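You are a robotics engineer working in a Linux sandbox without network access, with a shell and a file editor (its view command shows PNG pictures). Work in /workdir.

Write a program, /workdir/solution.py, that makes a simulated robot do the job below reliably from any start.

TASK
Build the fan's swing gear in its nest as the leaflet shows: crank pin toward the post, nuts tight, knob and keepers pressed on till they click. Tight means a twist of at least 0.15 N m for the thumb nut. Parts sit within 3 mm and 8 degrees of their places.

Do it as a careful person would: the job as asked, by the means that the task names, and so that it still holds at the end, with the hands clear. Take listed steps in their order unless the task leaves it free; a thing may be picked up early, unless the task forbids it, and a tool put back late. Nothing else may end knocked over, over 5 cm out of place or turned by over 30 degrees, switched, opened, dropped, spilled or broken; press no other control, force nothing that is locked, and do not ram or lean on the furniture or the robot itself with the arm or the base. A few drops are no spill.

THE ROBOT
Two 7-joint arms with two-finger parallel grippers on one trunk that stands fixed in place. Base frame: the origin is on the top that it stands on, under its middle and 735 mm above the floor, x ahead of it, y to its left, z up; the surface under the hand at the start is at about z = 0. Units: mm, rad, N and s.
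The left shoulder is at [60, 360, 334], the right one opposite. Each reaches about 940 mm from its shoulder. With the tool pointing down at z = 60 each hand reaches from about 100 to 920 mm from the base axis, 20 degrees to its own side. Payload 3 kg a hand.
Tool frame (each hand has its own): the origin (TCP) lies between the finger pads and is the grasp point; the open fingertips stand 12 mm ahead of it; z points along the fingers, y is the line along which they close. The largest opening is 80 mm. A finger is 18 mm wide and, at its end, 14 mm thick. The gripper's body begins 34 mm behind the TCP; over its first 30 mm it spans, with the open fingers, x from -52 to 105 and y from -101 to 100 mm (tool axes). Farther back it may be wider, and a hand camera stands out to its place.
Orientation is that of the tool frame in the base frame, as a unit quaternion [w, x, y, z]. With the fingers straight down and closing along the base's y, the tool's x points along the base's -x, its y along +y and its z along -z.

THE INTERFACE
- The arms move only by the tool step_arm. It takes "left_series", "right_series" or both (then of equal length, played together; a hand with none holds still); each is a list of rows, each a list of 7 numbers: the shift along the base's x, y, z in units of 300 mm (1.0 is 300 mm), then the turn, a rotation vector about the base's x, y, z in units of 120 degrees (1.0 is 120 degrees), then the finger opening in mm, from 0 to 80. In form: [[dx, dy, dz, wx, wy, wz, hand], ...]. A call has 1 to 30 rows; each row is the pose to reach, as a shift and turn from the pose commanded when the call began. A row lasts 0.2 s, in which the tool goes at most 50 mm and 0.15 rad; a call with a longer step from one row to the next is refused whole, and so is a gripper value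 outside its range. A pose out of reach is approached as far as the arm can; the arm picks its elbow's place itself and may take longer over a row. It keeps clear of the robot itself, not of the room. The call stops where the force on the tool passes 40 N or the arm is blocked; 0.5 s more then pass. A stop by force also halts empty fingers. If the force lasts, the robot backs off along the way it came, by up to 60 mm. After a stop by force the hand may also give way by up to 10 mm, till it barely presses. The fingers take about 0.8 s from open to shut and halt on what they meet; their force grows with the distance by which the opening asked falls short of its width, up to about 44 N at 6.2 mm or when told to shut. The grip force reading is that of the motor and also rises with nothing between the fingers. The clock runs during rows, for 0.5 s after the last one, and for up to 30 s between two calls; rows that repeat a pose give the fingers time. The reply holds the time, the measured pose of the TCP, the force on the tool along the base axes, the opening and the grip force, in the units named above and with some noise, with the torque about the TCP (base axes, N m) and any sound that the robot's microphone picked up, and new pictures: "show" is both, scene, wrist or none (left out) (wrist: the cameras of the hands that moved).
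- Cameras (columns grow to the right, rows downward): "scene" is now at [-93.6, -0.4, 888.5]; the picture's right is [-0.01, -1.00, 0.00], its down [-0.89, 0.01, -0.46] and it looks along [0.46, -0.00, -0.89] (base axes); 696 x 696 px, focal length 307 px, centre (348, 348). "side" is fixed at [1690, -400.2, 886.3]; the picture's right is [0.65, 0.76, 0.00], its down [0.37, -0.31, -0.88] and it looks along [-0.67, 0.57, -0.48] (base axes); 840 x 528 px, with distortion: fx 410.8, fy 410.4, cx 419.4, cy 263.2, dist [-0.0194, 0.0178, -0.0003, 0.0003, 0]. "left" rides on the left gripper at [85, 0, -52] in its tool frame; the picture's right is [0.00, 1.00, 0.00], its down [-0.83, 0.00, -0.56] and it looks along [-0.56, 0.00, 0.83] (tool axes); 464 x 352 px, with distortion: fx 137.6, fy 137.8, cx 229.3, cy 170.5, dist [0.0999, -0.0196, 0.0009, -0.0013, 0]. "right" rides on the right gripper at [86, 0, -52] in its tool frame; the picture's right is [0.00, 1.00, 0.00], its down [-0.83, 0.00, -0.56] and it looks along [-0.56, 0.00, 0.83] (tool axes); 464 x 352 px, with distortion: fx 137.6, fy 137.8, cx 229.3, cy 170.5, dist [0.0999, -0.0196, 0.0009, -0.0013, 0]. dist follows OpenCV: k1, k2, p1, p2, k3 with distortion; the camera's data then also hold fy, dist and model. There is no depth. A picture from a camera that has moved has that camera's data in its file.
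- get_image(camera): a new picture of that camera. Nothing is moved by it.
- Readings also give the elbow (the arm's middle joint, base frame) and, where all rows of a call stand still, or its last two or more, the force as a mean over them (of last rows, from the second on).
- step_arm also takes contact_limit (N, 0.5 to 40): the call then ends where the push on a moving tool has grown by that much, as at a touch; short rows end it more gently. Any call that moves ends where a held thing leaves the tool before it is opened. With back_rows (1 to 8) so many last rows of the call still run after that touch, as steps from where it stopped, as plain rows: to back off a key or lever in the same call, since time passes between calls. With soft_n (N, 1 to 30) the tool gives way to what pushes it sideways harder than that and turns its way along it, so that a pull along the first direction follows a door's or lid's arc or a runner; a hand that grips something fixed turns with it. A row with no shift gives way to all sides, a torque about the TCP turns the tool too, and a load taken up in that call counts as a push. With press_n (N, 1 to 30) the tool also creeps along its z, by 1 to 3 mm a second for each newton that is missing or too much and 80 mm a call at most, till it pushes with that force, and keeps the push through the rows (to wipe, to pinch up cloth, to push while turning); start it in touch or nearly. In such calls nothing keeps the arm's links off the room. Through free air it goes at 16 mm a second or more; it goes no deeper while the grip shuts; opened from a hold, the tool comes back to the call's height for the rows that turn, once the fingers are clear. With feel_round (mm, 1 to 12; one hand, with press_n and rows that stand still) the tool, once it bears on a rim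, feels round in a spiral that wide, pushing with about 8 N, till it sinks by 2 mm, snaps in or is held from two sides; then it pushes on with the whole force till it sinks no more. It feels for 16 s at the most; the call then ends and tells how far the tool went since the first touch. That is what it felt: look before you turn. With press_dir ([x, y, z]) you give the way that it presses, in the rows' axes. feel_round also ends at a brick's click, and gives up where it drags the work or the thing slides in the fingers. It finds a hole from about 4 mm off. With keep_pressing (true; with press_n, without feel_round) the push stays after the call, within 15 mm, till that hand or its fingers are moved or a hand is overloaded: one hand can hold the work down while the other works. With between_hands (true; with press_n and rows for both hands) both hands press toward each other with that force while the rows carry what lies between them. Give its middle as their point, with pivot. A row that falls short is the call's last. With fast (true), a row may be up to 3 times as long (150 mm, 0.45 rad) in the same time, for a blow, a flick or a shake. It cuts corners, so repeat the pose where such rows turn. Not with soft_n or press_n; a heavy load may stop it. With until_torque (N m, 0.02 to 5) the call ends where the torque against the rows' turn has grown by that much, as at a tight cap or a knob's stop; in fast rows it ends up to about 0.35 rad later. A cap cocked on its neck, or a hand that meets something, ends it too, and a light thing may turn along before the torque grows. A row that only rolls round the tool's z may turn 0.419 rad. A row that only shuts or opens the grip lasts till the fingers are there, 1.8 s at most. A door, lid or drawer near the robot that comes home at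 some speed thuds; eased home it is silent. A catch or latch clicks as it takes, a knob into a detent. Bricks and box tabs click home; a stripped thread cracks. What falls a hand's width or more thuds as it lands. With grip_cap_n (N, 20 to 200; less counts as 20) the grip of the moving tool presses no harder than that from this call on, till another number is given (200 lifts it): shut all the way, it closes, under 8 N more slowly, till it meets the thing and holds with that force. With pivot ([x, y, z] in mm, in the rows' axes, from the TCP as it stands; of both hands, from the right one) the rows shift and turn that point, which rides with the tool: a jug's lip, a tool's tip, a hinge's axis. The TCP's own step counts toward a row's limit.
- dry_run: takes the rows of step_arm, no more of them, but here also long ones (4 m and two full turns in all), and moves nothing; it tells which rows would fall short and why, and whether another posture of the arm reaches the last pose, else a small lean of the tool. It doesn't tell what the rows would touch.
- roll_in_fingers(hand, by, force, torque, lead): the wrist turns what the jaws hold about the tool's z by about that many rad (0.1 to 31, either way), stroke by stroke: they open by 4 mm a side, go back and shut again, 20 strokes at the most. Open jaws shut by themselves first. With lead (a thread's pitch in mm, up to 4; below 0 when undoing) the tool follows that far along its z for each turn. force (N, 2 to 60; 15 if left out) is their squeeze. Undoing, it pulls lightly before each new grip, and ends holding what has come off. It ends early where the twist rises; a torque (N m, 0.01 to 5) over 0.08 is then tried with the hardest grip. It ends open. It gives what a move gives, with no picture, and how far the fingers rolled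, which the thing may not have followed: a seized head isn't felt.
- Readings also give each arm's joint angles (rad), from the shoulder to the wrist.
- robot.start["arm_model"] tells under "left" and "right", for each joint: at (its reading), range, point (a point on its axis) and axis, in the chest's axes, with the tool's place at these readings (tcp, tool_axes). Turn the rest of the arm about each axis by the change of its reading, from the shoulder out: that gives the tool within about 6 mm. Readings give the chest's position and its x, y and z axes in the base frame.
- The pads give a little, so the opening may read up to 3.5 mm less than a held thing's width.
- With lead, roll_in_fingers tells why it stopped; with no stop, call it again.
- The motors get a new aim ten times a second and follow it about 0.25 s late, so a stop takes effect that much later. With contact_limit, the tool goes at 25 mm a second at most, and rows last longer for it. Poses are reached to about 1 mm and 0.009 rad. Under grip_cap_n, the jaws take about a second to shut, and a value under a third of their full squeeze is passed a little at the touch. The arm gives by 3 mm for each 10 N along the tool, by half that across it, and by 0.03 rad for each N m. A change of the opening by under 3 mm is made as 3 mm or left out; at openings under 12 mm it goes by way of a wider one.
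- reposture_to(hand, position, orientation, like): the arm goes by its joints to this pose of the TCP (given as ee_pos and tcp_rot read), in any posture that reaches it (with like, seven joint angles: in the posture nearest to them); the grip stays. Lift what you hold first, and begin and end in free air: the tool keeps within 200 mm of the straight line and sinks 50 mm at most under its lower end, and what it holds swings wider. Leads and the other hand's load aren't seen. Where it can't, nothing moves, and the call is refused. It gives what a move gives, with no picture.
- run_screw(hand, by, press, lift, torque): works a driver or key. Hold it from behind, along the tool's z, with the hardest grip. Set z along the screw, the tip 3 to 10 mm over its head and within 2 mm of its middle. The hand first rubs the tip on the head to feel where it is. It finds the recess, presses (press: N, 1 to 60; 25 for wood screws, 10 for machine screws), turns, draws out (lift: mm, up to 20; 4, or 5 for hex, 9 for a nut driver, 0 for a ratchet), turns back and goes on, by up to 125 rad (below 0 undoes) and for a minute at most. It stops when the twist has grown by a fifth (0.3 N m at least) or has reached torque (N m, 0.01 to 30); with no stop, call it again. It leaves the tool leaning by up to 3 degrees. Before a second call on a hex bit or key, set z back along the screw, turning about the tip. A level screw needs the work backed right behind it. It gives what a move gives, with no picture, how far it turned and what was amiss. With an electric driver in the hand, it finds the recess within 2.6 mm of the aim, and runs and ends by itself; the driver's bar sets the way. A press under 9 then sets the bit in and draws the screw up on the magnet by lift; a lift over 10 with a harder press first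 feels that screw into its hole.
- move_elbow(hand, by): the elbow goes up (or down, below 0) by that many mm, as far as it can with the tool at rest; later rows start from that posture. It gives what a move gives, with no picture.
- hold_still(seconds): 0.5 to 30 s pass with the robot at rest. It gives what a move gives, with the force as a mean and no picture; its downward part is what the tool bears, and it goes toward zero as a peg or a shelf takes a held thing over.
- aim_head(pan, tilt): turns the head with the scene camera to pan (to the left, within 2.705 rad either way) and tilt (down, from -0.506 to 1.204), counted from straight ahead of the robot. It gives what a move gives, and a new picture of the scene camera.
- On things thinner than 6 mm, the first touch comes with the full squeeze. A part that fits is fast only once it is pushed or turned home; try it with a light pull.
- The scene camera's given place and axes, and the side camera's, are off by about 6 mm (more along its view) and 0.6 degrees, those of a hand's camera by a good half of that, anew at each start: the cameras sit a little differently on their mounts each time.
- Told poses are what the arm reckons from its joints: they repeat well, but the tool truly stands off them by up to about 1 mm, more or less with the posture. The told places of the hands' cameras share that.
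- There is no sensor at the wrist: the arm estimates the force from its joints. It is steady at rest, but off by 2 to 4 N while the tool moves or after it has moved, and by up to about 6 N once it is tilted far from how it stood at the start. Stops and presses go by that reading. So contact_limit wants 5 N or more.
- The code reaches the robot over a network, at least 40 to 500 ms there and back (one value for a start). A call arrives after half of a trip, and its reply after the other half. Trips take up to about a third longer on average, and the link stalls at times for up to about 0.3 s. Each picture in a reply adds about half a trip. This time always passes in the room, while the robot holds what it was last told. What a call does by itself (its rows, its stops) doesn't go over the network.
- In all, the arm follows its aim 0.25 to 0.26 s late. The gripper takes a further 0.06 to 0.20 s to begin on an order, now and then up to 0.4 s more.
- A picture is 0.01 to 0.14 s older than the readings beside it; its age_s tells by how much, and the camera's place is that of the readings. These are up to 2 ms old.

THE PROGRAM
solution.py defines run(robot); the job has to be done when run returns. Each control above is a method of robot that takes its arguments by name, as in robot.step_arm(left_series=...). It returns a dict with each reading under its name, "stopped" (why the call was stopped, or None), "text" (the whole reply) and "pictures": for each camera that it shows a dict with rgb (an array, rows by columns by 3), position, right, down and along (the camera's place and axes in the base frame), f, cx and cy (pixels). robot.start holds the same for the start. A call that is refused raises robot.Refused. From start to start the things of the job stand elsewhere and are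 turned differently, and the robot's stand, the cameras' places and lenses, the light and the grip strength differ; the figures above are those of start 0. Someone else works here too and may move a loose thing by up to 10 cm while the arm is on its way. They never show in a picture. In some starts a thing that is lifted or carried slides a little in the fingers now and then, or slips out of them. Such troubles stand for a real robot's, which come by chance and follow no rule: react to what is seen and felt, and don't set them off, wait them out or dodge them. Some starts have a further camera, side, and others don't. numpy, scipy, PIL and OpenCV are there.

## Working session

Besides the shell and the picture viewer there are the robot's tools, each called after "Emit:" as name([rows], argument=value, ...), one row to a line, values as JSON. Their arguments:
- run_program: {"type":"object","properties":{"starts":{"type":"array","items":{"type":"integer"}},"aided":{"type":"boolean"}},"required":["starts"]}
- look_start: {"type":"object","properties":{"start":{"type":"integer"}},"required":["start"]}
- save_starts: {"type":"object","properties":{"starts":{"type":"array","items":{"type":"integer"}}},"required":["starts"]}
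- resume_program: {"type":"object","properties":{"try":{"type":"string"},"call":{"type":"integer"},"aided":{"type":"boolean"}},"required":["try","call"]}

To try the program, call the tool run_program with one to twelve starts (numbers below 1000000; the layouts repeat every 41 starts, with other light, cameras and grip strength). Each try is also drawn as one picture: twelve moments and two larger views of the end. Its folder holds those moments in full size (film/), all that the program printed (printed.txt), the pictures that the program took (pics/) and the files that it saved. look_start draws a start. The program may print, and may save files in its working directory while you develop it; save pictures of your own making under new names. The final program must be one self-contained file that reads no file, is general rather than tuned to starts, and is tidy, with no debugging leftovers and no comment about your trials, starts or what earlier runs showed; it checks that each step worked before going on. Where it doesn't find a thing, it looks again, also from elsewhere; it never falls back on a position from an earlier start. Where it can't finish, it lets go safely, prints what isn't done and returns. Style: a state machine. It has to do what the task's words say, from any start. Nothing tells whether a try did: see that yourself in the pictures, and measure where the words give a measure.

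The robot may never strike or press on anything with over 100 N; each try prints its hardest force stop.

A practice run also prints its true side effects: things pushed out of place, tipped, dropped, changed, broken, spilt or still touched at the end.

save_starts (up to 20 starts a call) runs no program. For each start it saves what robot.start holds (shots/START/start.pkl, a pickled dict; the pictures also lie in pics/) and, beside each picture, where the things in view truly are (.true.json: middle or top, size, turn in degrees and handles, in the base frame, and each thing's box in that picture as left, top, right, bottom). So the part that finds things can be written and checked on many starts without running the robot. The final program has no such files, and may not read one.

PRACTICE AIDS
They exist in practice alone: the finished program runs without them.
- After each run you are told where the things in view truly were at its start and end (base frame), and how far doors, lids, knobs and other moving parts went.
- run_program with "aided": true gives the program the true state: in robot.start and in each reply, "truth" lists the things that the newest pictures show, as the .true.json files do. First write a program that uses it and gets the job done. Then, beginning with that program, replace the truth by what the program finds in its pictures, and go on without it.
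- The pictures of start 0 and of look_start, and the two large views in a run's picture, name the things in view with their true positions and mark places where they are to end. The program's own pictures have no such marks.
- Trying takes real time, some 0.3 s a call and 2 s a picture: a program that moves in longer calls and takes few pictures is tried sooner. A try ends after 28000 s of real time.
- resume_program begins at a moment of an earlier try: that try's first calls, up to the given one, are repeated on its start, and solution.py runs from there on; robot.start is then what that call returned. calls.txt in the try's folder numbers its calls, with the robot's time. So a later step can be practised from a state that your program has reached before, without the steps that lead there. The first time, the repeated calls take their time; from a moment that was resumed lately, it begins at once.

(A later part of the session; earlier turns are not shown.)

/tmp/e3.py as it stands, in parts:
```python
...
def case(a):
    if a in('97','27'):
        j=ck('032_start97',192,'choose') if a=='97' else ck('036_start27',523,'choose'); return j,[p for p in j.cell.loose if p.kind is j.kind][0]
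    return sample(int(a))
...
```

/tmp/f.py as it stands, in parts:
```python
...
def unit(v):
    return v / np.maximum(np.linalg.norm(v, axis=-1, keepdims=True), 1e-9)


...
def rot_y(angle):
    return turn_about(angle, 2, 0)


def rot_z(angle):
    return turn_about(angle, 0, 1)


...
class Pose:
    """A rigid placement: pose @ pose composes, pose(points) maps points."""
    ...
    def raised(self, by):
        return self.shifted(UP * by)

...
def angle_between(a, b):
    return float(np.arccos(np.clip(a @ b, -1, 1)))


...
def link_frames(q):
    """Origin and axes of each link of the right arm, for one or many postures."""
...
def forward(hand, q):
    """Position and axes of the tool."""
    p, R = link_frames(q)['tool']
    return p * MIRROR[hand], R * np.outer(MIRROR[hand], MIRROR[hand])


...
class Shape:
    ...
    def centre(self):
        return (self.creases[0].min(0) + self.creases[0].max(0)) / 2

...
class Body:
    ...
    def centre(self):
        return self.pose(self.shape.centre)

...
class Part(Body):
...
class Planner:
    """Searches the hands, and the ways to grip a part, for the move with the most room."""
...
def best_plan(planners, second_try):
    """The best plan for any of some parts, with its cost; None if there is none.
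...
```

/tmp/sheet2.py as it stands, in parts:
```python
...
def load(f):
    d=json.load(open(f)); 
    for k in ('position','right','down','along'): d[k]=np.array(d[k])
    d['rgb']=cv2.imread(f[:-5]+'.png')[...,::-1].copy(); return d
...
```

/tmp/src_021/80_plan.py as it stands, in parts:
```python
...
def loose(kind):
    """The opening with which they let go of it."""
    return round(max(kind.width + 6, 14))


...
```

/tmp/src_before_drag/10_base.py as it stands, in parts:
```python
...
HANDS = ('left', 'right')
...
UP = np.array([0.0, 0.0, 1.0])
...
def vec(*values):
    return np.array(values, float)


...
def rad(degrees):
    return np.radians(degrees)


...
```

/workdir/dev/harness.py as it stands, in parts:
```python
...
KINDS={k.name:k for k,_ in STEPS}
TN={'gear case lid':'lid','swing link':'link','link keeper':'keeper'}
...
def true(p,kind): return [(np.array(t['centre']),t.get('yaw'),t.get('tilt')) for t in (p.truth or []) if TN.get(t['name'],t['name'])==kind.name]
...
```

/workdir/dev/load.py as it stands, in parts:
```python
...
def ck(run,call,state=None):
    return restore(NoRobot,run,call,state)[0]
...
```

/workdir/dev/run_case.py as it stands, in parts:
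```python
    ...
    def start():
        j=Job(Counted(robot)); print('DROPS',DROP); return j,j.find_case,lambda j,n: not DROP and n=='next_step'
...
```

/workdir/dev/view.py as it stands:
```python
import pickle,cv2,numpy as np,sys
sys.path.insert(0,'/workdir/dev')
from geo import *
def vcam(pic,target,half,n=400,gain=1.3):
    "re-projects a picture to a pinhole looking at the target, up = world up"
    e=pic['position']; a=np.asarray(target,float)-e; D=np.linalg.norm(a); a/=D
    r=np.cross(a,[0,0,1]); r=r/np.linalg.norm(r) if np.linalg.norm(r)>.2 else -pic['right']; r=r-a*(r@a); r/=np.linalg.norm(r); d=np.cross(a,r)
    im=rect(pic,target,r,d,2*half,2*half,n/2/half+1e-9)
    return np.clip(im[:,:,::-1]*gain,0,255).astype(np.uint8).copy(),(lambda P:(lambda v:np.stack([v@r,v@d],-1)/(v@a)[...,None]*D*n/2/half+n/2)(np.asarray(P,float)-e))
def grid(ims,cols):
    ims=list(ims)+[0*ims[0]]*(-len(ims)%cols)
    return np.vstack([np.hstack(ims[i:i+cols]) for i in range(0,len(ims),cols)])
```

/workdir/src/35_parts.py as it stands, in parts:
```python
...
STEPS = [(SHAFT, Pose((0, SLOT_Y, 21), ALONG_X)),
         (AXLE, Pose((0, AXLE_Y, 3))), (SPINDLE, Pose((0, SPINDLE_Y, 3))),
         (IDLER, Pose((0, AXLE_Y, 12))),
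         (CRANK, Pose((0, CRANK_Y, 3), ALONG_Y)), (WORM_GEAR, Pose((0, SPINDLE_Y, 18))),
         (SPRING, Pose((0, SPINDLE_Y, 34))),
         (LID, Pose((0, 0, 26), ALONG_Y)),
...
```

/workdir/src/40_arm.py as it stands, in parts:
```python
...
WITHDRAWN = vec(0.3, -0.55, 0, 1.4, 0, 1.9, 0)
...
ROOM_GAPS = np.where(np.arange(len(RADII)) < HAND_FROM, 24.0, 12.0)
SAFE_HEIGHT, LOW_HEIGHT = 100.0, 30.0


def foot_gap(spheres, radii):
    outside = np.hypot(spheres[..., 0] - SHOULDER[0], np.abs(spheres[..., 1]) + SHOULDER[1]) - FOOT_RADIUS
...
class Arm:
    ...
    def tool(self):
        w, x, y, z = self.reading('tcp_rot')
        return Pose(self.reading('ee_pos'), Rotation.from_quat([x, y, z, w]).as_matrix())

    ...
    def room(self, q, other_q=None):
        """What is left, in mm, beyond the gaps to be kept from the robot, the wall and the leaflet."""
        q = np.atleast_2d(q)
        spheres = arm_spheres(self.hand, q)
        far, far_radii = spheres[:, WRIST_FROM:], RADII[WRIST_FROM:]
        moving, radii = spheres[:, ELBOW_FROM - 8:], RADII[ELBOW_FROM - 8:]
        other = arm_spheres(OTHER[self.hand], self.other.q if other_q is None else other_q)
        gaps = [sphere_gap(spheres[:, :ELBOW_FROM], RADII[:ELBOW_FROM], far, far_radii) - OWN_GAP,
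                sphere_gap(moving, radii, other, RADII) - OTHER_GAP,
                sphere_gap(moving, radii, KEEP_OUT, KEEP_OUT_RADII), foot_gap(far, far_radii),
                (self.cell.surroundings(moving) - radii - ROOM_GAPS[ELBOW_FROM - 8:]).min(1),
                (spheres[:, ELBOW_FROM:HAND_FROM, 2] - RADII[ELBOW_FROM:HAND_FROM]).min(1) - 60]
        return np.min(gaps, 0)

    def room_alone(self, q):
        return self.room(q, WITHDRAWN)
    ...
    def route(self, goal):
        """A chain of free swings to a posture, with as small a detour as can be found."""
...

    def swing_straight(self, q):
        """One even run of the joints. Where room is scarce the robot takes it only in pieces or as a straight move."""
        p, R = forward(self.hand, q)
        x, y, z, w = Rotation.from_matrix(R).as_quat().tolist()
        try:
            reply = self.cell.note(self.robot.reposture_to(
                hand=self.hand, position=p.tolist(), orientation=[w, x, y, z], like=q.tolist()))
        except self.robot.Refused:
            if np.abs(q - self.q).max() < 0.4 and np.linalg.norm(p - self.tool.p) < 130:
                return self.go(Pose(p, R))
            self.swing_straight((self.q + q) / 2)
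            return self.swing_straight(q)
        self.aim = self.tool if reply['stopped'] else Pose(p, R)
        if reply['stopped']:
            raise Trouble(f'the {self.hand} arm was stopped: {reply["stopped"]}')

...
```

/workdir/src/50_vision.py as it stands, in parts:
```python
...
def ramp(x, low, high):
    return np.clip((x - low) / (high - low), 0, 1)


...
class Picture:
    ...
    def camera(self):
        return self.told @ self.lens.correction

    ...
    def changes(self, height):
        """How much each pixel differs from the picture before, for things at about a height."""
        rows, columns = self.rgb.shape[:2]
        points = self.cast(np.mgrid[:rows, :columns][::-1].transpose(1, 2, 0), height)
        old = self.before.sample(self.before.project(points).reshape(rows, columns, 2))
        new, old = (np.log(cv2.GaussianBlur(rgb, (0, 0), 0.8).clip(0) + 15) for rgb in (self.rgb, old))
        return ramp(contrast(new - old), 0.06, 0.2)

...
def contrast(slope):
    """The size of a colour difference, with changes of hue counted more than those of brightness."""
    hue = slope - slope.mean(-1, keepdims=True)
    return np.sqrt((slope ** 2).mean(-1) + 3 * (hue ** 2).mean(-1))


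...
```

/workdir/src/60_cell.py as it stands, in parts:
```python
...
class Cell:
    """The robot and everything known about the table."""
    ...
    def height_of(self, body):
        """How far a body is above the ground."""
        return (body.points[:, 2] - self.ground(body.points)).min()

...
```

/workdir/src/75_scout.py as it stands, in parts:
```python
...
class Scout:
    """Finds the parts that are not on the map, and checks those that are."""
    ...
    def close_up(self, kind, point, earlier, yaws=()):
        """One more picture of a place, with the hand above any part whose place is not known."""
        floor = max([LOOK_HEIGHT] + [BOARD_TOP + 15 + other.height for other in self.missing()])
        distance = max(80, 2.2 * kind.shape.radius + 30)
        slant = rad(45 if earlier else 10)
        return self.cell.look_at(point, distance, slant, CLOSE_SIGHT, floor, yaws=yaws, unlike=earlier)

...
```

```bash
cd /workdir && cat > /tmp/m6.py <<'EOF'
exec(open('/workdir/dev/load.py').read())
rows=pickle.load(open('/tmp/rep.pkl','rb'))
tags={}
def tag(run,call):
    if run not in tags: tags[run]=sorted((k[0],k[1],k[2]) for k in pickle.load(open(f'/workdir/runs/{run}/ck.pkl','rb')))
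    return [t for t in tags[run] if t[0]<call][-1][1:]
out=[]
for i,r in enumerate(rows):
    if r[5] is not None and r[3][2]<200:
        w=link_frames(r[4])['forearm'][0]
        if w[0]<140:
            hi=max([x[3][2] for x in rows[max(i-4,0):i] if x[0]==r[0] and np.abs(x[4]-WITHDRAWN).max()>.01]+[0])
            out.append((w[0],r[0],r[1],r[2],r[3].round(),w.round(),round(np.degrees(np.arctan2(w[1]+360,w[0]-60))),round(hi),tag(r[0],r[1])))
for o in sorted(out,key=lambda o:o[0]): print(*o[1:])
EOF
python3 /tmp/m6.py 2>&1 | cut -c1-200 | head -100
```

```text
042_start455 167 left [-479.  -17.  173.] [-366.  -84.  339.] 147 1079 (0, 'survey')
042_start455 123 left [-208.  -78.  132.] [-215.   96.  356.] 121 491 (0, 'survey')
042_start455 168 left [-279.  177.  182.] [-191. -108.  377.] 135 1079 (0, 'survey')
042_start459 440 right [-181.  249.  174.] [-186.  128.  364.] 117 457 (6, 'survey')
042_start455 392 left [-89. 130. 125.] [-177. -180.  326.] 143 477 (0, 'survey')
040_start417 162 left [-132.  -31.  115.] [-169.   -0.  334.] 123 809 (0, 'survey')
042_start455 124 left [-136.  -93.  114.] [-160.  112.  337.] 115 217 (0, 'survey')
042_start452 731 left [-102.  179.  152.] [-138. -162.  373.] 135 895 (3, 'survey')
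042_start456 710 left [ 33. 159. 133.] [ -72. -165.  332.] 124 376 (7, 'survey')
042_start457 786 right [ -18. -182.  131.] [ -67. -173.  350.] 124 1011 (4, 'survey')
042_start452 732 left [-17. 166. 115.] [ -59. -140.  335.] 118 895 (3, 'survey')
042_start456 707 left [  5. 168. 134.] [ -45. -158.  353.] 117 587 (7, 'survey')
042_start455 169 left [-28. 155. 128.] [ -30. -107.  348.] 110 1079 (0, 'survey')
040_start417 167 left [-38.  65. 184.] [ -22. -113.  403.] 108 809 (0, 'survey')
042_start455 356 left [ 38. 215. 114.] [-11. -94. 298.] 105 381 (0, 'survey')
042_start457 455 left [ 39. 216. 114.] [-10. -95. 297.] 105 381 (4, 'survey')
042_start455 170 left [ 23. 215. 114.] [  8. -95. 304.] 101 889 (0, 'survey')
042_start457 477 left [  5. 136. 115.] [ 36. -81. 331.] 95 409 (4, 'survey')
040_start416 401 right [  -2. -188.  115.] [ 49. -60. 293.] 92 338 (9, 'choose')
040_start417 179 left [ 49.  10. 187.] [  56. -131.  376.] 91 198 (0, 'survey')
039_start27 541 left [ 157. -225.  159.] [ 62.  66. 287.] 90 142 (11, 'find_again')
036_start22 76 left [  13. -134.  115.] [ 68.  87. 328.] 89 141 (0, 'survey')
042_start455 283 left [ 30. 204. 114.] [ 76. -77. 294.] 87 449 (0, 'survey')
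042_start454 798 left [129. 138. 113.] [ 80. -60. 318.] 86 420 (11, 'survey')
040_start416 127 left [ 171. -219.  160.] [ 82.  56. 286.] 87 131 (0, 'survey')
040_start416 85 left [  -1. -215.  115.] [ 83.  94. 285.] 87 511 (0, 'survey')
042_start454 699 left [131. 138. 113.] [ 84. -60. 319.] 85 144 (11, 'survey')
042_start455 490 left [ 40. 192. 129.] [ 85. -91. 325.] 85 313 (0, 'survey')
040_start414 403 right [ 67. -15. 115.] [ 91. -86. 327.] 84 162 (5, 'survey')
040_start417 178 left [ 63. -29. 198.] [ 93. -87. 389.] 83 236 (0, 'survey')
042_start464 450 right [ 90. 166. 114.] [ 94.  62. 313.] 85 421 (4, 'survey')
041_start423 482 right [ 90. 166. 114.] [ 94.  62. 314.] 85 421 (7, 'survey')
042_start453 636 right [ 91. 172. 115.] [ 95.  69. 314.] 85 142 (10, 'survey')
041_start423 930 right [ 92. -66. 114.] [  96. -127.  330.] 81 581 (7, 'survey')
042_start456 471 right [ 93. -67. 114.] [  96. -128.  331.] 81 419 (7, 'survey')
042_start458 427 right [ 93. -68. 114.] [  96. -129.  330.] 81 508 (4, 'survey')
042_start451 459 right [ 93. -67. 114.] [  97. -129.  330.] 81 419 (7, 'survey')
041_start423 933 right [ 95. 173. 114.] [ 99.  69. 314.] 85 420 (7, 'survey')
042_start453 633 right [101. -77. 115.] [  99. -134.  332.] 80 243 (10, 'survey')
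042_start457 584 left [ 49. 138. 112.] [ 99. -66. 319.] 82 420 (4, 'survey')
042_start457 776 left [  17. -213.  115.] [101.  91. 284.] 85 277 (4, 'survey')
036_start22 394 right [  53. -109.  115.] [101. -36. 322.] 83 614 (9, 'choose')
042_start454 785 right [ 91. 160. 114.] [101.  53. 312.] 84 419 (11, 'survey')
042_start451 379 right [ 93. 178. 115.] [101.  59. 306.] 84 420 (7, 'survey')
042_start458 316 right [ 93. 178. 115.] [101.  59. 306.] 84 422 (4, 'survey')
042_start459 539 right [ 92. 159. 114.] [102.  52. 312.] 84 419 (6, 'survey')
042_start457 300 left [ 33. 184. 117.] [ 102. -103.  315.] 81 190 (2, 'survey')
040_start417 176 left [ 53.  -6. 141.] [102. -71. 347.] 82 236 (0, 'survey')
042_start464 309 right [ 94. 178. 115.] [102.  60. 306.] 84 423 (4, 'survey')
040_start416 79 left [  54. -146.  112.] [102.  73. 319.] 84 227 (0, 'survey')
042_start454 782 right [102. -77. 114.] [ 102. -126.  333.] 80 523 (11, 'survey')
042_start454 931 right [ 99. 164. 114.] [103.  61. 314.] 84 152 (11, 'survey')
042_start459 536 right [102. -77. 114.] [ 103. -127.  333.] 80 419 (6, 'survey')
042_start459 774 right [ 99. 163. 114.] [103.  60. 313.] 84 152 (6, 'survey')
041_start423 375 right [ 95. 179. 115.] [103.  60. 306.] 84 419 (7, 'survey')
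042_start452 597 right [ 78. 104. 114.] [104.  53. 332.] 84 271 (3, 'survey')
042_start458 332 left [133. 148. 112.] [106. -65. 319.] 81 418 (4, 'survey')
042_start453 756 right [108. 170. 115.] [106.  69. 316.] 84 155 (10, 'survey')
040_start417 171 left [ 92. -84. 114.] [106.  28. 331.] 83 240 (0, 'survey')
042_start455 279 left [ 63. -18. 126.] [107. -56. 333.] 81 350 (0, 'survey')
042_start454 678 right [101. -52. 114.] [ 107. -105.  333.] 80 519 (11, 'survey')
042_start459 409 right [101. -52. 114.] [ 107. -105.  332.] 79 531 (6, 'survey')
042_start458 679 right [107. -67. 114.] [ 107. -117.  333.] 79 574 (4, 'survey')
042_start456 680 right [107. -66. 114.] [ 107. -116.  334.] 79 559 (7, 'survey')
042_start451 663 right [107. -67. 114.] [ 108. -116.  333.] 79 584 (7, 'survey')
042_start453 550 right [ 93. 178. 116.] [108.  58. 305.] 83 421 (10, 'survey')
041_start423 790 right [ 98. 143. 114.] [109.  50. 319.] 83 146 (7, 'survey')
042_start457 296 left [ 59. -40. 125.] [109. -48. 326.] 81 435 (2, 'survey')
042_start456 372 right [ 94. 180. 115.] [109.  59. 305.] 83 420 (7, 'survey')
042_start457 562 left [ 58. -36. 114.] [110. -39. 320.] 81 483 (4, 'survey')
042_start459 411 right [114. 175. 115.] [110.  62. 309.] 83 421 (6, 'survey')
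042_start455 487 left [ 59. -37. 114.] [110. -37. 320.] 81 512 (0, 'survey')
036_start28 385 right [155. -33. 115.] [ 110. -108.  322.] 79 178 (8, 'choose')
042_start457 101 left [  53. -130.  112.] [110.  63. 319.] 83 431 (0, 'survey')
042_start455 132 left [ 43.  -7. 173.] [110. -54. 379.] 81 507 (0, 'survey')
042_start454 680 right [115. 176. 115.] [111.  63. 309.] 83 421 (11, 'survey')
040_start417 143 right [113. 168. 114.] [111.  68. 315.] 83 421 (0, 'survey')
041_start420 157 left [ 109. -138.  116.] [111.  53. 324.] 83 521 (0, 'survey')
042_start452 723 right [ 53. 131. 114.] [112.  57. 318.] 83 151 (3, 'survey')
042_start464 447 right [111. -57. 114.] [ 112. -107.  333.] 78 512 (4, 'survey')
042_start455 492 left [ 87. 110. 130.] [ 112. -111.  353.] 78 313 (0, 'survey')
041_start423 479 right [112. -57. 114.] [ 112. -107.  333.] 78 421 (7, 'survey')
042_start456 712 left [218. 144. 177.] [ 112. -104.  371.] 78 317 (7, 'survey')
041_start423 630 right [102. 157. 114.] [113.  50. 312.] 83 418 (7, 'survey')
042_start458 430 right [102. 155. 114.] [113.  49. 312.] 83 422 (4, 'survey')
042_start456 474 right [103. 156. 114.] [113.  50. 312.] 83 419 (7, 'survey')
042_start451 462 right [103. 156. 114.] [113.  49. 312.] 83 419 (7, 'survey')
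041_start420 162 right [104. 130. 116.] [113.  43. 324.] 82 539 (0, 'survey')
042_start457 452 left [ 70. -20. 125.] [114. -68. 328.] 80 376 (4, 'survey')
042_start455 353 left [ 71. -21. 126.] [114. -66. 328.] 80 518 (0, 'survey')
041_start423 628 right [114. -85. 114.] [ 114. -134.  333.] 76 580 (7, 'survey')
036_start28 82 left [  73. -164.  114.] [116.  35. 293.] 82 140 (0, 'survey')
040_start414 72 left [  78. -148.  114.] [116.  21. 295.] 82 139 (0, 'survey')
036_start22 71 left [  72. -190.  114.] [116.  59. 292.] 82 141 (0, 'survey')
041_start423 1009 right [125. 163. 114.] [117.  67. 317.] 82 135 (7, 'survey')
042_start452 824 right [ 98. 101. 114.] [117.  43. 330.] 82 297 (3, 'survey')
042_start464 307 right [117. -58. 114.] [ 117. -107.  333.] 77 524 (4, 'survey')
042_start458 698 right [119. 146. 112.] [117.  58. 319.] 82 522 (4, 'survey')
040_start412 440 left [ 134. -215.  115.] [117. 104. 310.] 83 132 (9, 'choose')
040_start417 141 right [117. -72. 114.] [ 118. -122.  334.] 76 575 (0, 'survey')
```

```bash
cd /workdir && cat dev/offline.py; ls shots | wc -l; nproc; cat dev/stub.py | head -60; ls /tmp/*.py | tail -60 | tr '\n' ' '
```

```text
# a cell and pictures rebuilt from the folder of a tidy run
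exec(open('/workdir/dev/load.py').read())
import json
def offline(run):
    j=ck('036_start27',523,'choose'); c=j.cell; c.loose=[]; c.fitted=[]
    for l in c.lenses.values(): l.correction=Pose()
    P={}
    for f in glob.glob(f'/workdir/runs/{run}/pics/*.json'):
        n,h=f.split('/')[-1][:-5].split('_')[:2]
        if h in HANDS and int(n):
            d=json.load(open(f)); d['rgb']=np.frombuffer(open(f[:-5]+'.png','rb').read(),np.uint8); P[int(n)]=d,h
    def pic(n,opening=80):
        d,h=P[n]; d={**d,'rgb':cv2.imdecode(d['rgb'],1)[...,::-1].copy()}; p=Picture(d,c.lenses[h],opening); p.n=n; p.truth=None; return p
    ns=sorted(P); c.board=c.case.pose=Pose((330,0,12))
    k=next(i for i,n in enumerate(ns) if c.find_case(pic(n)))
    print('support',c.calibrate([pic(n) for n in ns[k+1:k+9]]),c.board.p)
    return j,pic,ns
20
2
# a kinematic stand-in for the robot, to shake out coding errors from a checkpoint
exec(open('/workdir/dev/load.py').read())
import os; os.makedirs('/tmp/stub',exist_ok=True); os.chdir('/tmp/stub'); open('log.pkl','wb').close()
class Stub:
    class Refused(Exception): pass
    start=None
    def __init__(s,j,run,width=23.8,heard=None):
        s.r=dict(j.cell.reply); s.j=j; s.width=width; s.heard=heard
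        s.pic={e['hand']:e for e in entries(run)}
    def put(s,h,q,w=None):
        p,R=forward(h,q); x,y,z,ww=Rotation.from_matrix(R).as_quat()
        s.r={**s.r,h+'_ee_pos':p.tolist(),h+'_tcp_rot':[ww,x,y,z],h+'_joint angles':list(q),'stopped':None,'text':'','heard':None,'time_s':s.r['time_s']+2}
        if w is not None: s.r[h+'_grip_width']=w or s.width; s.r[h+'_moment']=[0,0,0.0 if w else np.random.uniform(0,0.22)]
        return s.r
    def step_arm(s,**k):
        h='left' if 'left_series' in k else 'right'; rows=k[h+'_series']; assert 1<=len(rows)<=30
        d=np.diff(np.vstack([np.zeros(7),rows]),axis=0); assert np.linalg.norm(d[:,:3],axis=1).max()*300<50 and np.linalg.norm(d[:,3:6],axis=1).max()*2.094<0.15
        q=vec(*s.r[h+'_joint angles']); p,R=forward(h,q); r=vec(*rows[-1])
        path=follow(h,q,Pose(p+300*r[:3],rot_vec(r[3:6]*rad(120))@R))
        out=s.put(h,path[-1],r[6])
        if k.get('press_n')==s.heard: out['heard']='snap'
        return out
    def reposture_to(s,hand,like,**k): return s.put(hand,vec(*like))
    def roll_in_fingers(s,hand,by,**k): return {**s.put(hand,vec(*s.r[hand+'_joint angles']),32),'fingers rolled':min(by,20),'stopped':'twist' if by<20 else None}
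    def get_image(s,camera):
        d=dict(s.pic[camera]['data']); d['rgb']=cv2.imdecode(d['rgb'],1)
        c=Pose(*forward(camera,vec(*s.r[camera+'_joint angles'])))@s.j.cell.lenses[camera].on_tool
        d.update(position=c.p,right=c.R[:,0],down=c.R[:,1],along=c.R[:,2]); return {'pictures':{camera:d}}
def trial(run,call,state,n,first=None,prep=None,**k):
    j=ck(run,call,state); r=Stub(j,run,**k); j.robot=j.cell.robot=r
    for a in j.cell.arms.values(): a.robot=r
    vars(j).setdefault('tight',False); vars(j).setdefault('proud',0); vars(j.cell).setdefault('clicked',getattr(j.cell,'clicks',0))
    if prep: prep(j)
    left=[n]
    def until(j,name): left[0]-=1; return left[0]<0
    drive(j,getattr(j,first or state),until); return j
/tmp/final.py /tmp/final_A.py /tmp/fs.py /tmp/fz.py /tmp/g1.py /tmp/h.py /tmp/h1.py /tmp/hand_data.py /tmp/hand_view.py /tmp/hov.py /tmp/ins.py /tmp/k1.py /tmp/k2.py /tmp/k3.py /tmp/k4.py /tmp/k5.py /tmp/k6.py /tmp/k7.py /tmp/k8.py /tmp/k9.py /tmp/kk.py /tmp/kk2.py /tmp/kk3.py /tmp/kk4.py /tmp/l1.py /tmp/l2.py /tmp/l3.py /tmp/lean.py /tmp/m.py /tmp/m1.py /tmp/m2.py /tmp/m3.py /tmp/m4.py /tmp/m5.py /tmp/m6.py /tmp/nutview.py /tmp/p.py /tmp/p1.py /tmp/p2.py /tmp/pb.py /tmp/plan.py /tmp/postures.py /tmp/q.py /tmp/r.py /tmp/room.py /tmp/s.py /tmp/sheet.py /tmp/sheet2.py /tmp/sl.py /tmp/slide.py /tmp/stops.py /tmp/t.py /tmp/t1.py /tmp/v1.py /tmp/ver.py /tmp/ver_data.py /tmp/w.py /tmp/w2.py /tmp/where.py /tmp/y.py 
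```

```bash
cd /workdir && ls runs | grep -E '^03[0-9]' | tr '\n' ' '; head -5 runs/038_start30/calls.txt | cut -c1-400; ls runs/038_start30; ls shots
```

```text
030_start0 031_start46 032_start100 032_start82 032_start83 032_start85 032_start86 032_start88 032_start91 032_start94 032_start95 032_start97 032_start98 032_start99 033_start97 034_start97 035_start97 036_start20 036_start21 036_start22 036_start23 036_start24 036_start25 036_start26 036_start27 036_start28 036_start29 037_start27 038_start30 038_start31 038_start32 038_start33 038_start34 038_start35 038_start36 038_start37 038_start38 038_start39 039_start27 1 2.7 s reposture_to
2 4.9 s reposture_to
3 5.1 s get_image
4 9.4 s reposture_to
5 9.7 s get_image
calls.txt
film
film.png
pics
printed.txt
solution.py
0
1
10
11
12
13
14
15
16
17
18
19
2
3
4
5
6
7
8
9
```

Emit:
save_starts(starts=[20,21,22,23,24,25,26,27,28,29,30,31,32,33,34,35,36,37,38,39])

```text
shots/20: start.pkl, pics/000_scene.true.json, pics/000_right.true.json, pics/000_left.true.json, pics/000_side.true.json
shots/21: start.pkl, pics/000_scene.true.json, pics/000_right.true.json, pics/000_left.true.json, pics/000_side.true.json
shots/22: start.pkl, pics/000_scene.true.json, pics/000_right.true.json, pics/000_left.true.json, pics/000_side.true.json
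shots/23: start.pkl, pics/000_scene.true.json, pics/000_right.true.json, pics/000_left.true.json, pics/000_side.true.json
shots/24: start.pkl, pics/000_scene.true.json, pics/000_right.true.json, pics/000_left.true.json, pics/000_side.true.json
shots/25: start.pkl, pics/000_scene.true.json, pics/000_right.true.json, pics/000_left.true.json, pics/000_side.true.json
shots/26: start.pkl, pics/000_scene.true.json, pics/000_right.true.json, pics/000_left.true.json, pics/000_side.true.json
shots/27: start.pkl, pics/000_scene.true.json, pics/000_right.true.json, pics/000_left.true.json, pics/000_side.true.json
shots/28: start.pkl, pics/000_scene.true.json, pics/000_right.true.json, pics/000_left.true.json, pics/000_side.true.json
shots/29: start.pkl, pics/000_scene.true.json, pics/000_right.true.json, pics/000_left.true.json
shots/30: start.pkl, pics/000_scene.true.json, pics/000_right.true.json, pics/000_left.true.json, pics/000_side.true.json
shots/31: start.pkl, pics/000_scene.true.json, pics/000_right.true.json, pics/000_left.true.json, pics/000_side.true.json
shots/32: start.pkl, pics/000_scene.true.json, pics/000_right.true.json, pics/000_left.true.json, pics/000_side.true.json
shots/33: start.pkl, pics/000_scene.true.json, pics/000_right.true.json, pics/000_left.true.json, pics/000_side.true.json
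shots/34: start.pkl, pics/000_scene.true.json, pics/000_right.true.json, pics/000_left.true.json, pics/000_side.true.json
shots/35: start.pkl, pics/000_scene.true.json, pics/000_right.true.json, pics/000_left.true.json, pics/000_side.true.json
shots/36: start.pkl, pics/000_scene.true.json, pics/000_right.true.json, pics/000_left.true.json, pics/000_side.true.json
shots/37: start.pkl, pics/000_scene.true.json, pics/000_right.true.json, pics/000_left.true.json, pics/000_side.true.json
shots/38: start.pkl, pics/000_scene.true.json, pics/000_right.true.json, pics/000_left.true.json, pics/000_side.true.json
shots/39: start.pkl, pics/000_scene.true.json, pics/000_right.true.json, pics/000_left.true.json, pics/000_side.true.json
```

```bash
cd /workdir && ls shots/0 shots/0/pics; python3 - <<'EOF'
import json,glob
d=json.load(open(glob.glob('/workdir/shots/0/**/*scene*.true.json',recursive=True)[0]))
print(d if isinstance(d,dict) else d[:3])
EOF
cat /tmp/plan.py | head -50
```

```text
shots/0:
pics
start.pkl

shots/0/pics:
000_left.json
000_left.png
000_left.true.json
000_right.json
000_right.png
000_right.true.json
000_scene.json
000_scene.png
000_scene.true.json
000_side.json
000_side.png
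000_side.true.json
{'time_s': 0.0, 'things': [{'name': 'worm shaft', 'centre': [294.0, 220.0, 26.0], 'size': [14.0, 83.0, 14.0], 'yaw': -90.0, 'tilt': 0, 'foot_top_z': [19.0, 33.0], 'box': [270, 353, 276, 379]}, {'name': 'clutch spindle', 'centre': [270.0, 300.0, 44.0], 'size': [15.0, 15.0, 63.0], 'yaw': -90.0, 'tilt': 0, 'foot_top_z': [12.0, 75.0], 'box': [241, 366, 249, 376]}, {'name': 'idler gear', 'centre': [428.0, 297.0, 23.0], 'size': [35.0, 35.0, 22.0], 'yaw': 142.0, 'tilt': 0, 'foot_top_z': [12.0, 34.0], 'box': [249, 325, 261, 335]}, {'name': 'crank gear', 'centre': [338.0, 314.0, 44.0], 'size': [43.0, 43.0, 63.0], 'yaw': -12.0, 'tilt': 0, 'foot_top_z': [12.0, 75.0], 'box': [237, 343, 252, 359]}, {'name': 'worm gear', 'centre': [417.0, 244.0, 20.0], 'size': [27.0, 27.0, 16.0], 'yaw': 165.0, 'tilt': 0, 'foot_top_z': [12.0, 28.0], 'box': [266, 329, 275, 337]}, {'name': 'gear case lid', 'centre': [430.0, -175.0, 23.0], 'size': [116.0, 100.0, 22.0], 'yaw': -90.0, 'tilt': 0, 'foot_top_z': [12.0, 34.0], 'box': [379, 314, 416, 340]}, {'name': 'swing link', 'centre': [335.0, -150.0, 23.0], 'size': [72.0, 15.0, 5.0], 'yaw': -90.0, 'tilt': 0, 'foot_top_z': [20.0, 25.0], 'box': [380, 351, 403, 356]}, {'name': 'thumb nut', 'centre': [259.0, -103.0, 19.0], 'size': [25.0, 24.0, 13.0], 'yaw': -156.0, 'tilt': 0, 'foot_top_z': [12.0, 25.0], 'box': [374, 372, 383, 381]}, {'name': 'thumb nut', 'centre': [140.0, -249.0, 7.0], 'size': [25.0, 24.0, 13.0], 'yaw': 85.0, 'tilt': 0, 'foot_top_z': [0.0, 13.0], 'box': [425, 411, 435, 420]}, {'name': 'pull knob', 'centre': [204.0, -385.0, 9.0], 'size': [20.0, 20.0, 18.0], 'yaw': 158.0, 'tilt': 0, 'foot_top_z': [0.0, 18.0], 'box': [467, 390, 476, 399]}, {'name': 'link keeper', 'centre': [477.0, -273.0, 18.0], 'size': [13.0, 13.0, 12.0], 'yaw':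 -108.0, 'tilt': 0, 'foot_top_z': [12.0, 24.0]}, {'name': 'link keeper', 'centre': [331.0, -378.0, 6.0], 'size': [13.0, 13.0, 12.0], 'yaw': -165.0, 'tilt': 0, 'foot_top_z': [0.0, 12.0]}, {'name': 'swing gear leaflet', 'centre': [632.0, 50.0, 133.0], 'size': [420.0, 193.0, 265.0], 'yaw': -90.0, 'tilt': 0, 'foot_top_z': [0.0, 265.0], 'box': [257, 213, 395, 306]}, {'name': 'gear case', 'centre': [360.0, 32.0, 45.0], 'size': [162.0, 98.0, 66.0], 'yaw': -90.0, 'tilt': 0, 'foot_top_z': [12.0, 78.0], 'box': [308, 327, 360, 362]}, {'name': 'swing gear board', 'centre': [360.0, 50.0, 14.0], 'size': [840.0, 320.0, 27.0], 'yaw': -90.0, 'tilt': 0, 'foot_top_z': [0.0, 27.0], 'box': [190, 308, 467, 398]}]}
exec(open('dev/load.py').read())
S=pickle.load(open('shots/1/start.pkl','rb'))
class R: start=S
c=Cell(R); c.board=c.case.pose=Pose((360,-50,12))
def P(k,x,y,z,yaw=0): return Part(k,Pose((x,y,z),rot_z(rad(yaw))))
parts=[Part(k,c.board@k.home) for k in (SHAFT,AXLE,SPINDLE)]+[P(IDLER,405,319,12),P(CRANK,361,212,12,-36),P(WORM_GEAR,499,28,12),P(SPRING,101,-177,0),P(LID,430,-280,12,-90),P(NUT,238,-245,12),Part(NUT,Pose((201,-479,9.5),rot_vec(vec(rad(33),0,0)))@Pose((0,0,-6.5))),Part(LINK,c.board@LINK.home),P(KNOB,189,-345,0),P(KEEPER,363,-436,12),P(KEEPER,416,-363,12)]
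c.loose=list(parts)
def d(t): return f'{t.p} yaw {np.degrees(tool_yaw(t)):.0f} lean {np.degrees(np.arcsin(t.R[2,0])):.0f}'
for p,(k,seat) in zip(parts,STEPS):
    t=time.time(); pl=Planner(c,p,[]); f=pl.to_seat(c.board@seat)
    if not f: print('no direct',time.time()-t); f=pl.to_spot(c.board((-90,-110,0)))
    print(k.name,'%.1fs'%(time.time()-t),f and ('%.2f'%f[0],f[1].hand,d(p.pose@f[1].grasp),d(f[1].goal@f[1].grasp),f[1].goal.axis))
    if f: print('     ',f[1].pick_posture,f[1].place_posture)
    c.loose.remove(p); p.pose=c.board@seat; c.fitted.append(p)
```

```bash
cd /workdir && cat > /tmp/m7.py <<'EOF'
exec(open('/workdir/dev/load.py').read())
rows=pickle.load(open('/tmp/rep.pkl','rb'))
Q=np.array([r[4] for r in rows]); F=link_frames(Q); e,w=F['elbow'][0],F['forearm'][0]
ok=w[:,0]>20
print(np.percentile(e[ok,0],[0,0.01,0.1,1,10]))
for r,a,b in zip(rows,e,w):
    if b[0]>20 and (a[0]<-70 or r[3][2]>820): print(r[0],r[1],r[2],r[3].round(),r[4],a.round(),b.round(),r[5] is None)
EOF
python3 /tmp/m7.py 2>&1 | cut -c1-200 | head -70
```

```text
[-224.04 -178.79  -57.04  -30.6    65.33]
036_start26 305 right [ 229. -119.  119.] [ 2.71  0.64 -1.54  2.7  -2.55 -0.27 -2.46] [ -80. -206.  586.] [185. -63. 332.] False
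042_start452 738 left [179. 334. 570.] [ 0.89 -1.22  0.1   2.36 -0.48  2.15 -0.84] [-115. -564.  520.] [  55. -299.  755.] False
042_start453 575 right [ 421. -202. 1155.] [-0.11 -0.04  0.4   1.   -0.24 -0.33  1.43] [ 126. -335.  653.] [ 381. -254.  940.] False
042_start453 580 right [ 163. -163. 1005.] [ 1.19 -0.7   0.05  1.28 -0.29  1.38 -0.59] [   5. -489.  629.] [  41. -352.  995.] False
042_start455 131 left [287. 115. 507.] [ 0.37 -1.31  0.59  2.81 -0.19  0.75 -1.22] [-224. -422.  483.] [  78. -183.  559.] False
042_start455 165 left [ 541.  378. 1079.] [ 1.25 -0.24 -0.94  0.96 -0.4   0.63 -0.22] [ 114. -409.  652.] [ 346. -398.  969.] False
042_start455 172 left [369.  57. 591.] [-0.34 -1.03  0.59  2.27 -2.14 -0.48 -1.15] [-147. -237.  555.] [ 205. -158.  709.] False
042_start455 299 left [222. 236. 130.] [-0.4  -1.12  1.39  2.99  1.07  1.43 -0.69] [-164. -177.  485.] [ 204. -182.  347.] False
042_start456 700 left [305. 329. 587.] [ 0.49 -1.26 -0.11  2.47 -0.29  1.4  -0.06] [-179. -497.  510.] [ 129. -370.  719.] True
042_start456 701 left [305. 329. 587.] [ 0.49 -1.26 -0.11  2.47 -0.29  1.4  -0.06] [-179. -497.  510.] [ 129. -370.  719.] True
042_start456 702 left [334. 196. 483.] [ 0.66 -0.98 -0.05  2.57 -0.14  1.23  0.02] [-108. -495.  579.] [ 205. -270.  652.] False
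042_start456 702 left [305. 329. 587.] [ 0.49 -1.26 -0.11  2.47 -0.29  1.4  -0.06] [-179. -497.  510.] [ 129. -370.  719.] True
042_start456 703 left [329. 260. 539.] [ 0.58 -1.11 -0.08  2.52 -0.22  1.32 -0.01] [-144. -501.  547.] [ 175. -321.  691.] False
042_start456 704 left [305. 329. 587.] [ 0.49 -1.26 -0.11  2.47 -0.29  1.4  -0.06] [-179. -497.  510.] [ 129. -370.  719.] False
042_start457 82 right [ 485. -462.  873.] [ 0.11 -0.5  -0.09  1.56 -0.61  1.16 -1.93] [ -17. -376.  651.] [ 279. -380.  909.] False
042_start457 792 right [ 189.  -35. 1062.] [ 1.39 -0.3  -0.03  0.89 -0.3   1.24 -1.67] [  60. -376.  660.] [  94. -235. 1025.] False
042_start459 435 right [ 373.  -91. 1104.] [ 0.52 -0.3   0.12  1.21 -0.46  0.36  0.79] [  42. -359.  660.] [ 240. -200.  960.] False
```

```bash
cd /workdir && python3 - <<'EOF'
import re
def sub(f,a,b):
    s=open(f).read(); assert s.count(a)==1,(f,a,s.count(a)); open(f,'w').write(s.replace(a,b))
sub('src/40_arm.py',"""SAFE_HEIGHT, LOW_HEIGHT = 100.0, 30.0
""","""SAFE_HEIGHT, LOW_HEIGHT = 100.0, 30.0
# Nothing is known of the room behind the robot, so the elbow and the wrist stay ahead of these x.
REARMOST = {'elbow': -110.0, 'forearm': 24.0}
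""")
sub('src/40_arm.py',"""        return np.min(gaps, 0)

    def room_alone""","""        return np.min(gaps + [link_frames(q)[link][0][:, 0] - x for link, x in REARMOST.items()], 0)

    def room_alone""")
sub('src/40_arm.py',"""    def swing_straight(self, q):""","""    def swing_straight(self, q, splits=5):""")
sub('src/40_arm.py',"""            self.swing_straight((self.q + q) / 2)
            return self.swing_straight(q)
""","""            if not splits:
                raise
            self.swing_straight((self.q + q) / 2, splits - 1)
            return self.swing_straight(q, splits - 1)
""")
sub('src/50_vision.py',"""        return ramp(contrast(new - old), 0.06, 0.2)""","""        exposure = np.median((new - old)[self.usable], 0)
        return ramp(contrast(new - old - exposure), 0.06, 0.2)""")
EOF
cat > /tmp/m8.py <<'EOF'
exec(open('/workdir/dev/load.py').read())
rows=pickle.load(open('/tmp/rep.pkl','rb'))
# depth of splitting used so far
from collections import Counter
C=Counter(); i=0
while i<len(rows):
    k=i
    while k<len(rows) and rows[k][5] is None and rows[k][1]==rows[i][1]: k+=1
    if k>i: C[k-i]+=1; 
    if k-i>3 and k-i<30: print(rows[i][0],rows[i][1],k-i)
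    i=max(k,i+1)
print(sorted(C.items()))
C=Counter((r[0],tuple(r[4].round(3))) for r in rows if r[5] is None and np.abs(r[4]-WITHDRAWN).max()>.01); print([(k[0],v) for k,v in C.most_common(12)])
print(Counter(r[6][:90] for r in rows if r[5] is None).most_common(8))
print(Counter(r[0] for r in rows if r[5] is None).most_common(50))
EOF
python3 /tmp/m8.py
```

```text
[(1, 1054), (2, 17), (3, 1)]
[('042_start455', 976), ('041_start423', 5), ('041_start423', 5), ('042_start454', 5), ('042_start458', 5), ('042_start464', 5), ('042_start455', 4), ('042_start455', 4), ('042_start456', 3), ('042_start459', 3), ('036_start23', 2), ('036_start24', 2)]
[('refused it found no way there; nothing moved', 1091)]
[('042_start455', 989), ('041_start423', 10), ('042_start457', 8), ('042_start454', 7), ('036_start28', 6), ('036_start23', 5), ('040_start416', 5), ('041_start422', 5), ('042_start458', 5), ('042_start464', 5), ('036_start25', 4), ('040_start414', 4), ('041_start425', 4), ('042_start453', 4), ('041_start420', 3), ('041_start424', 3), ('041_start437', 3), ('042_start456', 3), ('042_start459', 3), ('036_start21', 2), ('036_start24', 2), ('036_start27', 2), ('036_start29', 2), ('040_start413', 2), ('041_start426', 2), ('036_start26', 1), ('040_start415', 1), ('040_start448', 1)]
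```

```bash
cd /workdir && sed -i 's/def swing_straight(self, q, splits=5)/def swing_straight(self, q, splits=6)/' src/40_arm.py && cat > /tmp/m9.py <<'EOF'
exec(open('/workdir/dev/load.py').read())
import json
def layout(n):
    S=pickle.load(open(f'/workdir/shots/{n}/start.pkl','rb'))
    class R: start=S
    c=Cell(R); T={}
    for f in glob.glob(f'/workdir/shots/{n}/pics/*.true.json'):
        for t in json.load(open(f))['things']: T[(t['name'],tuple(t['centre']))]=t
    T=list(T.values()); b=[t for t in T if t['name']=='swing gear board'][0]
    c.board=c.case.pose=Pose((*b['centre'][:2],12),rot_z(rad(b['yaw']+90)))
    c.loose=[Part(k,c.board@k.home) for k,_ in STEPS if k.home is not None]
    for t in T:
        k=KINDS.get(TN.get(t['name'],t['name']))
        if k and k.home is None:
            R_=rot_z(rad(t['yaw']))@rot_y(rad(t['tilt'])); p=Part(k,Pose(vec(*t['centre'])-R_@k.shape.centre,R_)); p.t=t
            if t['tilt']>5: p.pose=p.pose.raised(-c.height_of(p))
            c.loose.append(p)
    return c
if __name__=='__main__':
  for n in map(int,sys.argv[1:]):
    c=layout(n)
    for i,(k,seat) in enumerate(STEPS):
        ps=[p for p in c.loose if p.kind is k]
        if ps:
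            p=max(ps,key=lambda p:p.centre[0])
            if p.centre[0]<150:
                res=[]
                for lim in ({'elbow':-1e3,'forearm':-1e3},{'elbow':-110.,'forearm':24.}):
                    REARMOST.update(lim); f=best_plan([Planner(c,p)],False)
                    res.append(f and (round(f[0],2),f[1].hand,f[1].to_seat,round(f[1].risk,1)))
                # views
                out=[]
                def look_from(hand,posture,tool,before=None):
                    a=c.arms[hand]; c.active=hand
                    for h in HANDS:
                        if h!=hand: c.reply={**c.reply,h+'_joint angles':list(WITHDRAWN)}
                    try: r=a.route(posture); top=round(max(forward(hand,q)[0][2] for q in r))
                    except Trouble: r=[];top='NOWAY'
                    c.reply={**c.reply,hand+'_joint angles':list(posture)}
                    class P_: camera=tool@c.lenses[hand].on_tool
                    out.append((hand[0],round(np.linalg.norm(P_.camera.p-p.centre)),round(np.degrees(angle_between(unit(P_.camera.p-p.centre),UP))),len(r),top)); return P_
                c.look_from=look_from; sc=Scout(c); pics_=[]
                for h in HANDS: c.reply={**c.reply,h+'_joint angles':list(WITHDRAWN)}
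                try:
                    for _ in range(3): pics_.append(sc.close_up(k,p.centre,pics_))
                except NoView: out.append('NOVIEW')
                print(n,k.name,p.centre.round(),p.t['tilt'],res[1],'SAME' if res[0]==res[1] else ('WAS',res[0]),out,flush=True)
            c.loose.remove(p)
        c.fitted.append(Part(k,c.board@seat))
EOF
(python3 /tmp/m9.py $(seq 0 2 39) > /tmp/m9a.txt 2>&1 &) ; timeout 560 python3 /tmp/m9.py $(seq 1 2 39) > /tmp/m9b.txt 2>&1; cat /tmp/m9a.txt /tmp/m9b.txt | cut -c1-250
```

```text
Traceback (most recent call last):
  File "/tmp/m9.py", line 21, in <module>
    c=layout(n)
  File "/tmp/m9.py", line 9, in layout
    T=list(T.values()); b=[t for t in T if t['name']=='swing gear board'][0]
                          ~~~~~~~~~~~~~~~~~~~~~~~~~~~~~~~~~~~~~~~~~~~~~~~^^^
IndexError: list index out of range
```

```bash
cd /workdir && wc /tmp/m9a.txt /tmp/m9b.txt; pgrep -fa m9.py; python3 - <<'EOF'
import json,glob
for n in range(40):
    T={}
    for f in glob.glob(f'/workdir/shots/{n}/pics/*.true.json'):
        for t in json.load(open(f))['things']: T[(t['name'],tuple(t['centre']))]=t
    print(n,[(k[1][:2],t['yaw']) for k,t in T.items() if k[0] in('swing gear board','gear case')],[(k[0],k[1],t['tilt']) for k,t in T.items() if k[1][0]<150],len(T))
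EOF
```

```text
  0   0   0 /tmp/m9a.txt
  7  35 322 /tmp/m9b.txt
  7  35 322 total
0 [((360.0, 32.0), -90.0), ((360.0, 50.0), -90.0)] [('thumb nut', (140.0, -249.0, 7.0), 0)] 15
1 [((360.0, -68.0), -90.0), ((360.0, -50.0), -90.0)] [] 14
2 [((360.0, 32.0), -90.0), ((360.0, 50.0), -90.0)] [('thumb nut', (134.0, -216.0, 7.0), 0)] 15
3 [((360.0, 32.0), -90.0), ((360.0, 50.0), -90.0)] [] 15
4 [((310.0, 82.0), -90.0), ((310.0, 100.0), -90.0)] [('thumb nut', (59.0, -223.0, 7.0), 0)] 14
5 [] [] 13
6 [] [('clutch spring', (132.0, -101.0, 5.0), 0), ('thumb nut', (-3.0, -190.0, 7.0), 0)] 14
7 [((360.0, 32.0), -90.0), ((360.0, 50.0), -90.0)] [] 15
8 [] [] 11
9 [((310.0, 32.0), -90.0), ((310.0, 50.0), -90.0)] [('thumb nut', (140.0, -106.0, 9.0), 32)] 15
10 [((360.0, -18.0), -90.0), ((360.0, 0.0), -90.0)] [] 15
11 [((360.0, -68.0), -90.0), ((360.0, -50.0), -90.0)] [] 15
12 [((360.0, -68.0), -90.0), ((360.0, -50.0), -90.0)] [] 14
13 [] [] 12
14 [((360.0, 82.0), -90.0), ((360.0, 100.0), -90.0)] [] 13
15 [((360.0, -118.0), -90.0), ((360.0, -100.0), -90.0)] [] 16
16 [((360.0, 32.0), -90.0), ((360.0, 50.0), -90.0)] [] 15
17 [((360.0, -68.0), -90.0), ((360.0, -50.0), -90.0)] [] 14
18 [] [('thumb nut', (12.0, -233.0, 7.0), 0)] 12
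19 [((360.0, 32.0), -90.0), ((360.0, 50.0), -90.0)] [] 14
20 [((360.0, 32.0), -90.0), ((360.0, 50.0), -90.0)] [] 13
21 [((360.0, 32.0), -90.0), ((360.0, 50.0), -90.0)] [('thumb nut', (111.0, -111.0, 7.0), 0)] 14
22 [((360.0, 32.0), -90.0), ((360.0, 50.0), -90.0)] [('clutch spring', (108.0, -170.0, 5.0), 0), ('thumb nut', (54.0, -145.0, 7.0), 0)] 16
23 [((360.0, -68.0), -90.0), ((360.0, -50.0), -90.0)] [] 15
24 [((360.0, 32.0), -90.0), ((360.0, 50.0), -90.0)] [] 14
25 [((360.0, 32.0), -90.0), ((360.0, 50.0), -90.0)] [] 15
26 [((360.0, 32.0), -90.0), ((360.0, 50.0), -90.0)] [] 14
27 [((360.0, 32.0), -90.0), ((360.0, 50.0), -90.0)] [] 10
28 [((310.0, 82.0), -90.0)] [('thumb nut', (31.0, -235.0, 7.0), 0)] 14
29 [((360.0, 32.0), -90.0), ((360.0, 50.0), -90.0)] [('thumb nut', (147.0, -79.0, 7.0), 0)] 14
30 [((360.0, -18.0), -90.0), ((360.0, 0.0), -90.0)] [] 14
31 [] [('thumb nut', (97.0, -143.0, 7.0), 0)] 14
32 [] [('thumb nut', (138.0, -229.0, 7.0), 0)] 13
33 [((360.0, 82.0), -90.0), ((360.0, 100.0), -90.0)] [] 16
34 [((360.0, 32.0), -90.0), ((360.0, 50.0), -90.0)] [('thumb nut', (116.0, -101.0, 7.0), 0)] 16
35 [((360.0, 32.0), -90.0), ((360.0, 50.0), -90.0)] [] 13
36 [((360.0, 32.0), -90.0), ((360.0, 50.0), -90.0)] [('thumb nut', (126.0, -157.0, 7.0), 0)] 15
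37 [((360.0, 32.0), -90.0)] [('thumb nut', (108.0, -105.0, 7.0), 0)] 14
38 [((360.0, 32.0), -90.0), ((360.0, 50.0), -90.0)] [] 13
39 [((360.0, 82.0), -90.0), ((360.0, 100.0), -90.0)] [] 16
```

```bash
cd /workdir && pkill -f m9.py; python3 - <<'EOF'
s=open('/tmp/m9.py').read()
s=s.replace("""b=[t for t in T if t['name']=='swing gear board'][0]
    c.board=c.case.pose=Pose((*b['centre'][:2],12),rot_z(rad(b['yaw']+90)))""","""off={'swing gear board':(0,0),'swing link':(-25,-200),'clutch spindle':(-90,250),'gear case':(0,-18),'swing gear leaflet':(272,0)}; b=[t for t in T if t['name'] in off][0]
    c.board=c.case.pose=Pose((*(vec(*b['centre'][:2])-off[b['name']]),12))""")
s=s.replace("p=max(ps,","p=min(ps,")
open('/tmp/m9.py','w').write(s)
EOF
(python3 /tmp/m9.py 6 18 28 4 0 2 32 34 36 > /tmp/m9a.txt 2>&1 &) ; timeout 560 python3 /tmp/m9.py 22 31 9 21 29 37 > /tmp/m9b.txt 2>&1; sleep 45; cat /tmp/m9a.txt /tmp/m9b.txt | cut -c1-250
```

```text
6 clutch spring [ 132. -101.    5.] 0 (np.float64(2.78), 'left', True, np.float64(0.7)) SAME [('l', 110, 17, 2, 438), ('l', 80, 45, 2, 138), ('l', 95, 45, 1, 115)]
6 thumb nut [  -3. -190.    7.] 0 (np.float64(6.32), 'right', False, np.float64(2.2)) SAME [('l', 95, 38, 3, 676), ('l', 125, 10, 3, 644), ('l', 140, 45, 3, 433)]
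18 thumb nut [  12. -233.    7.] 0 (np.float64(8.23), 'left', False, np.float64(2.7)) SAME [('l', 125, 3, 2, 304), ('l', 200, 45, 2, 154), ('l', 140, 45, 2, 459)]
22 clutch spring [ 108. -170.    5.] 0 (np.float64(2.56), 'left', True, np.float64(0.5)) SAME [('l', 125, 10, 2, 440), ('l', 95, 45, 2, 155), ('l', 80, 45, 2, 211)]
22 thumb nut [  54. -145.    7.] 0 (np.float64(2.65), 'right', True, np.float64(1.7)) SAME [('l', 95, 31, 2, 479), ('l', 80, 45, 2, 127), ('l', 80, 45, 2, 166)]
31 thumb nut [  97. -143.    7.] 0 (np.float64(1.73), 'left', True, np.float64(1.0)) SAME [('l', 110, 17, 2, 441), ('l', 80, 45, 2, 160), ('l', 95, 38, 2, 269)]
9 thumb nut [ 140. -106.   13.] 32 (np.float64(3.18), 'right', True, np.float64(0.4)) SAME [('l', 110, 10, 2, 441), ('l', 80, 45, 2, 141), ('l', 80, 38, 2, 204)]
21 thumb nut [ 111. -111.    7.] 0 (np.float64(1.77), 'left', True, np.float64(0.7)) SAME [('l', 110, 17, 2, 439), ('l', 95, 45, 2, 142), ('l', 80, 45, 1, 115)]
29 thumb nut [147. -79.   7.] 0 (np.float64(1.22), 'left', True, np.float64(0.5)) SAME [('l', 110, 17, 2, 435), ('l', 80, 45, 2, 143), ('l', 80, 45, 2, 126)]
37 thumb nut [ 108. -105.    7.] 0 (np.float64(1.86), 'left', True, np.float64(0.8)) SAME [('l', 110, 17, 2, 438), ('l', 95, 45, 2, 139), ('l', 110, 45, 1, 115)]
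```

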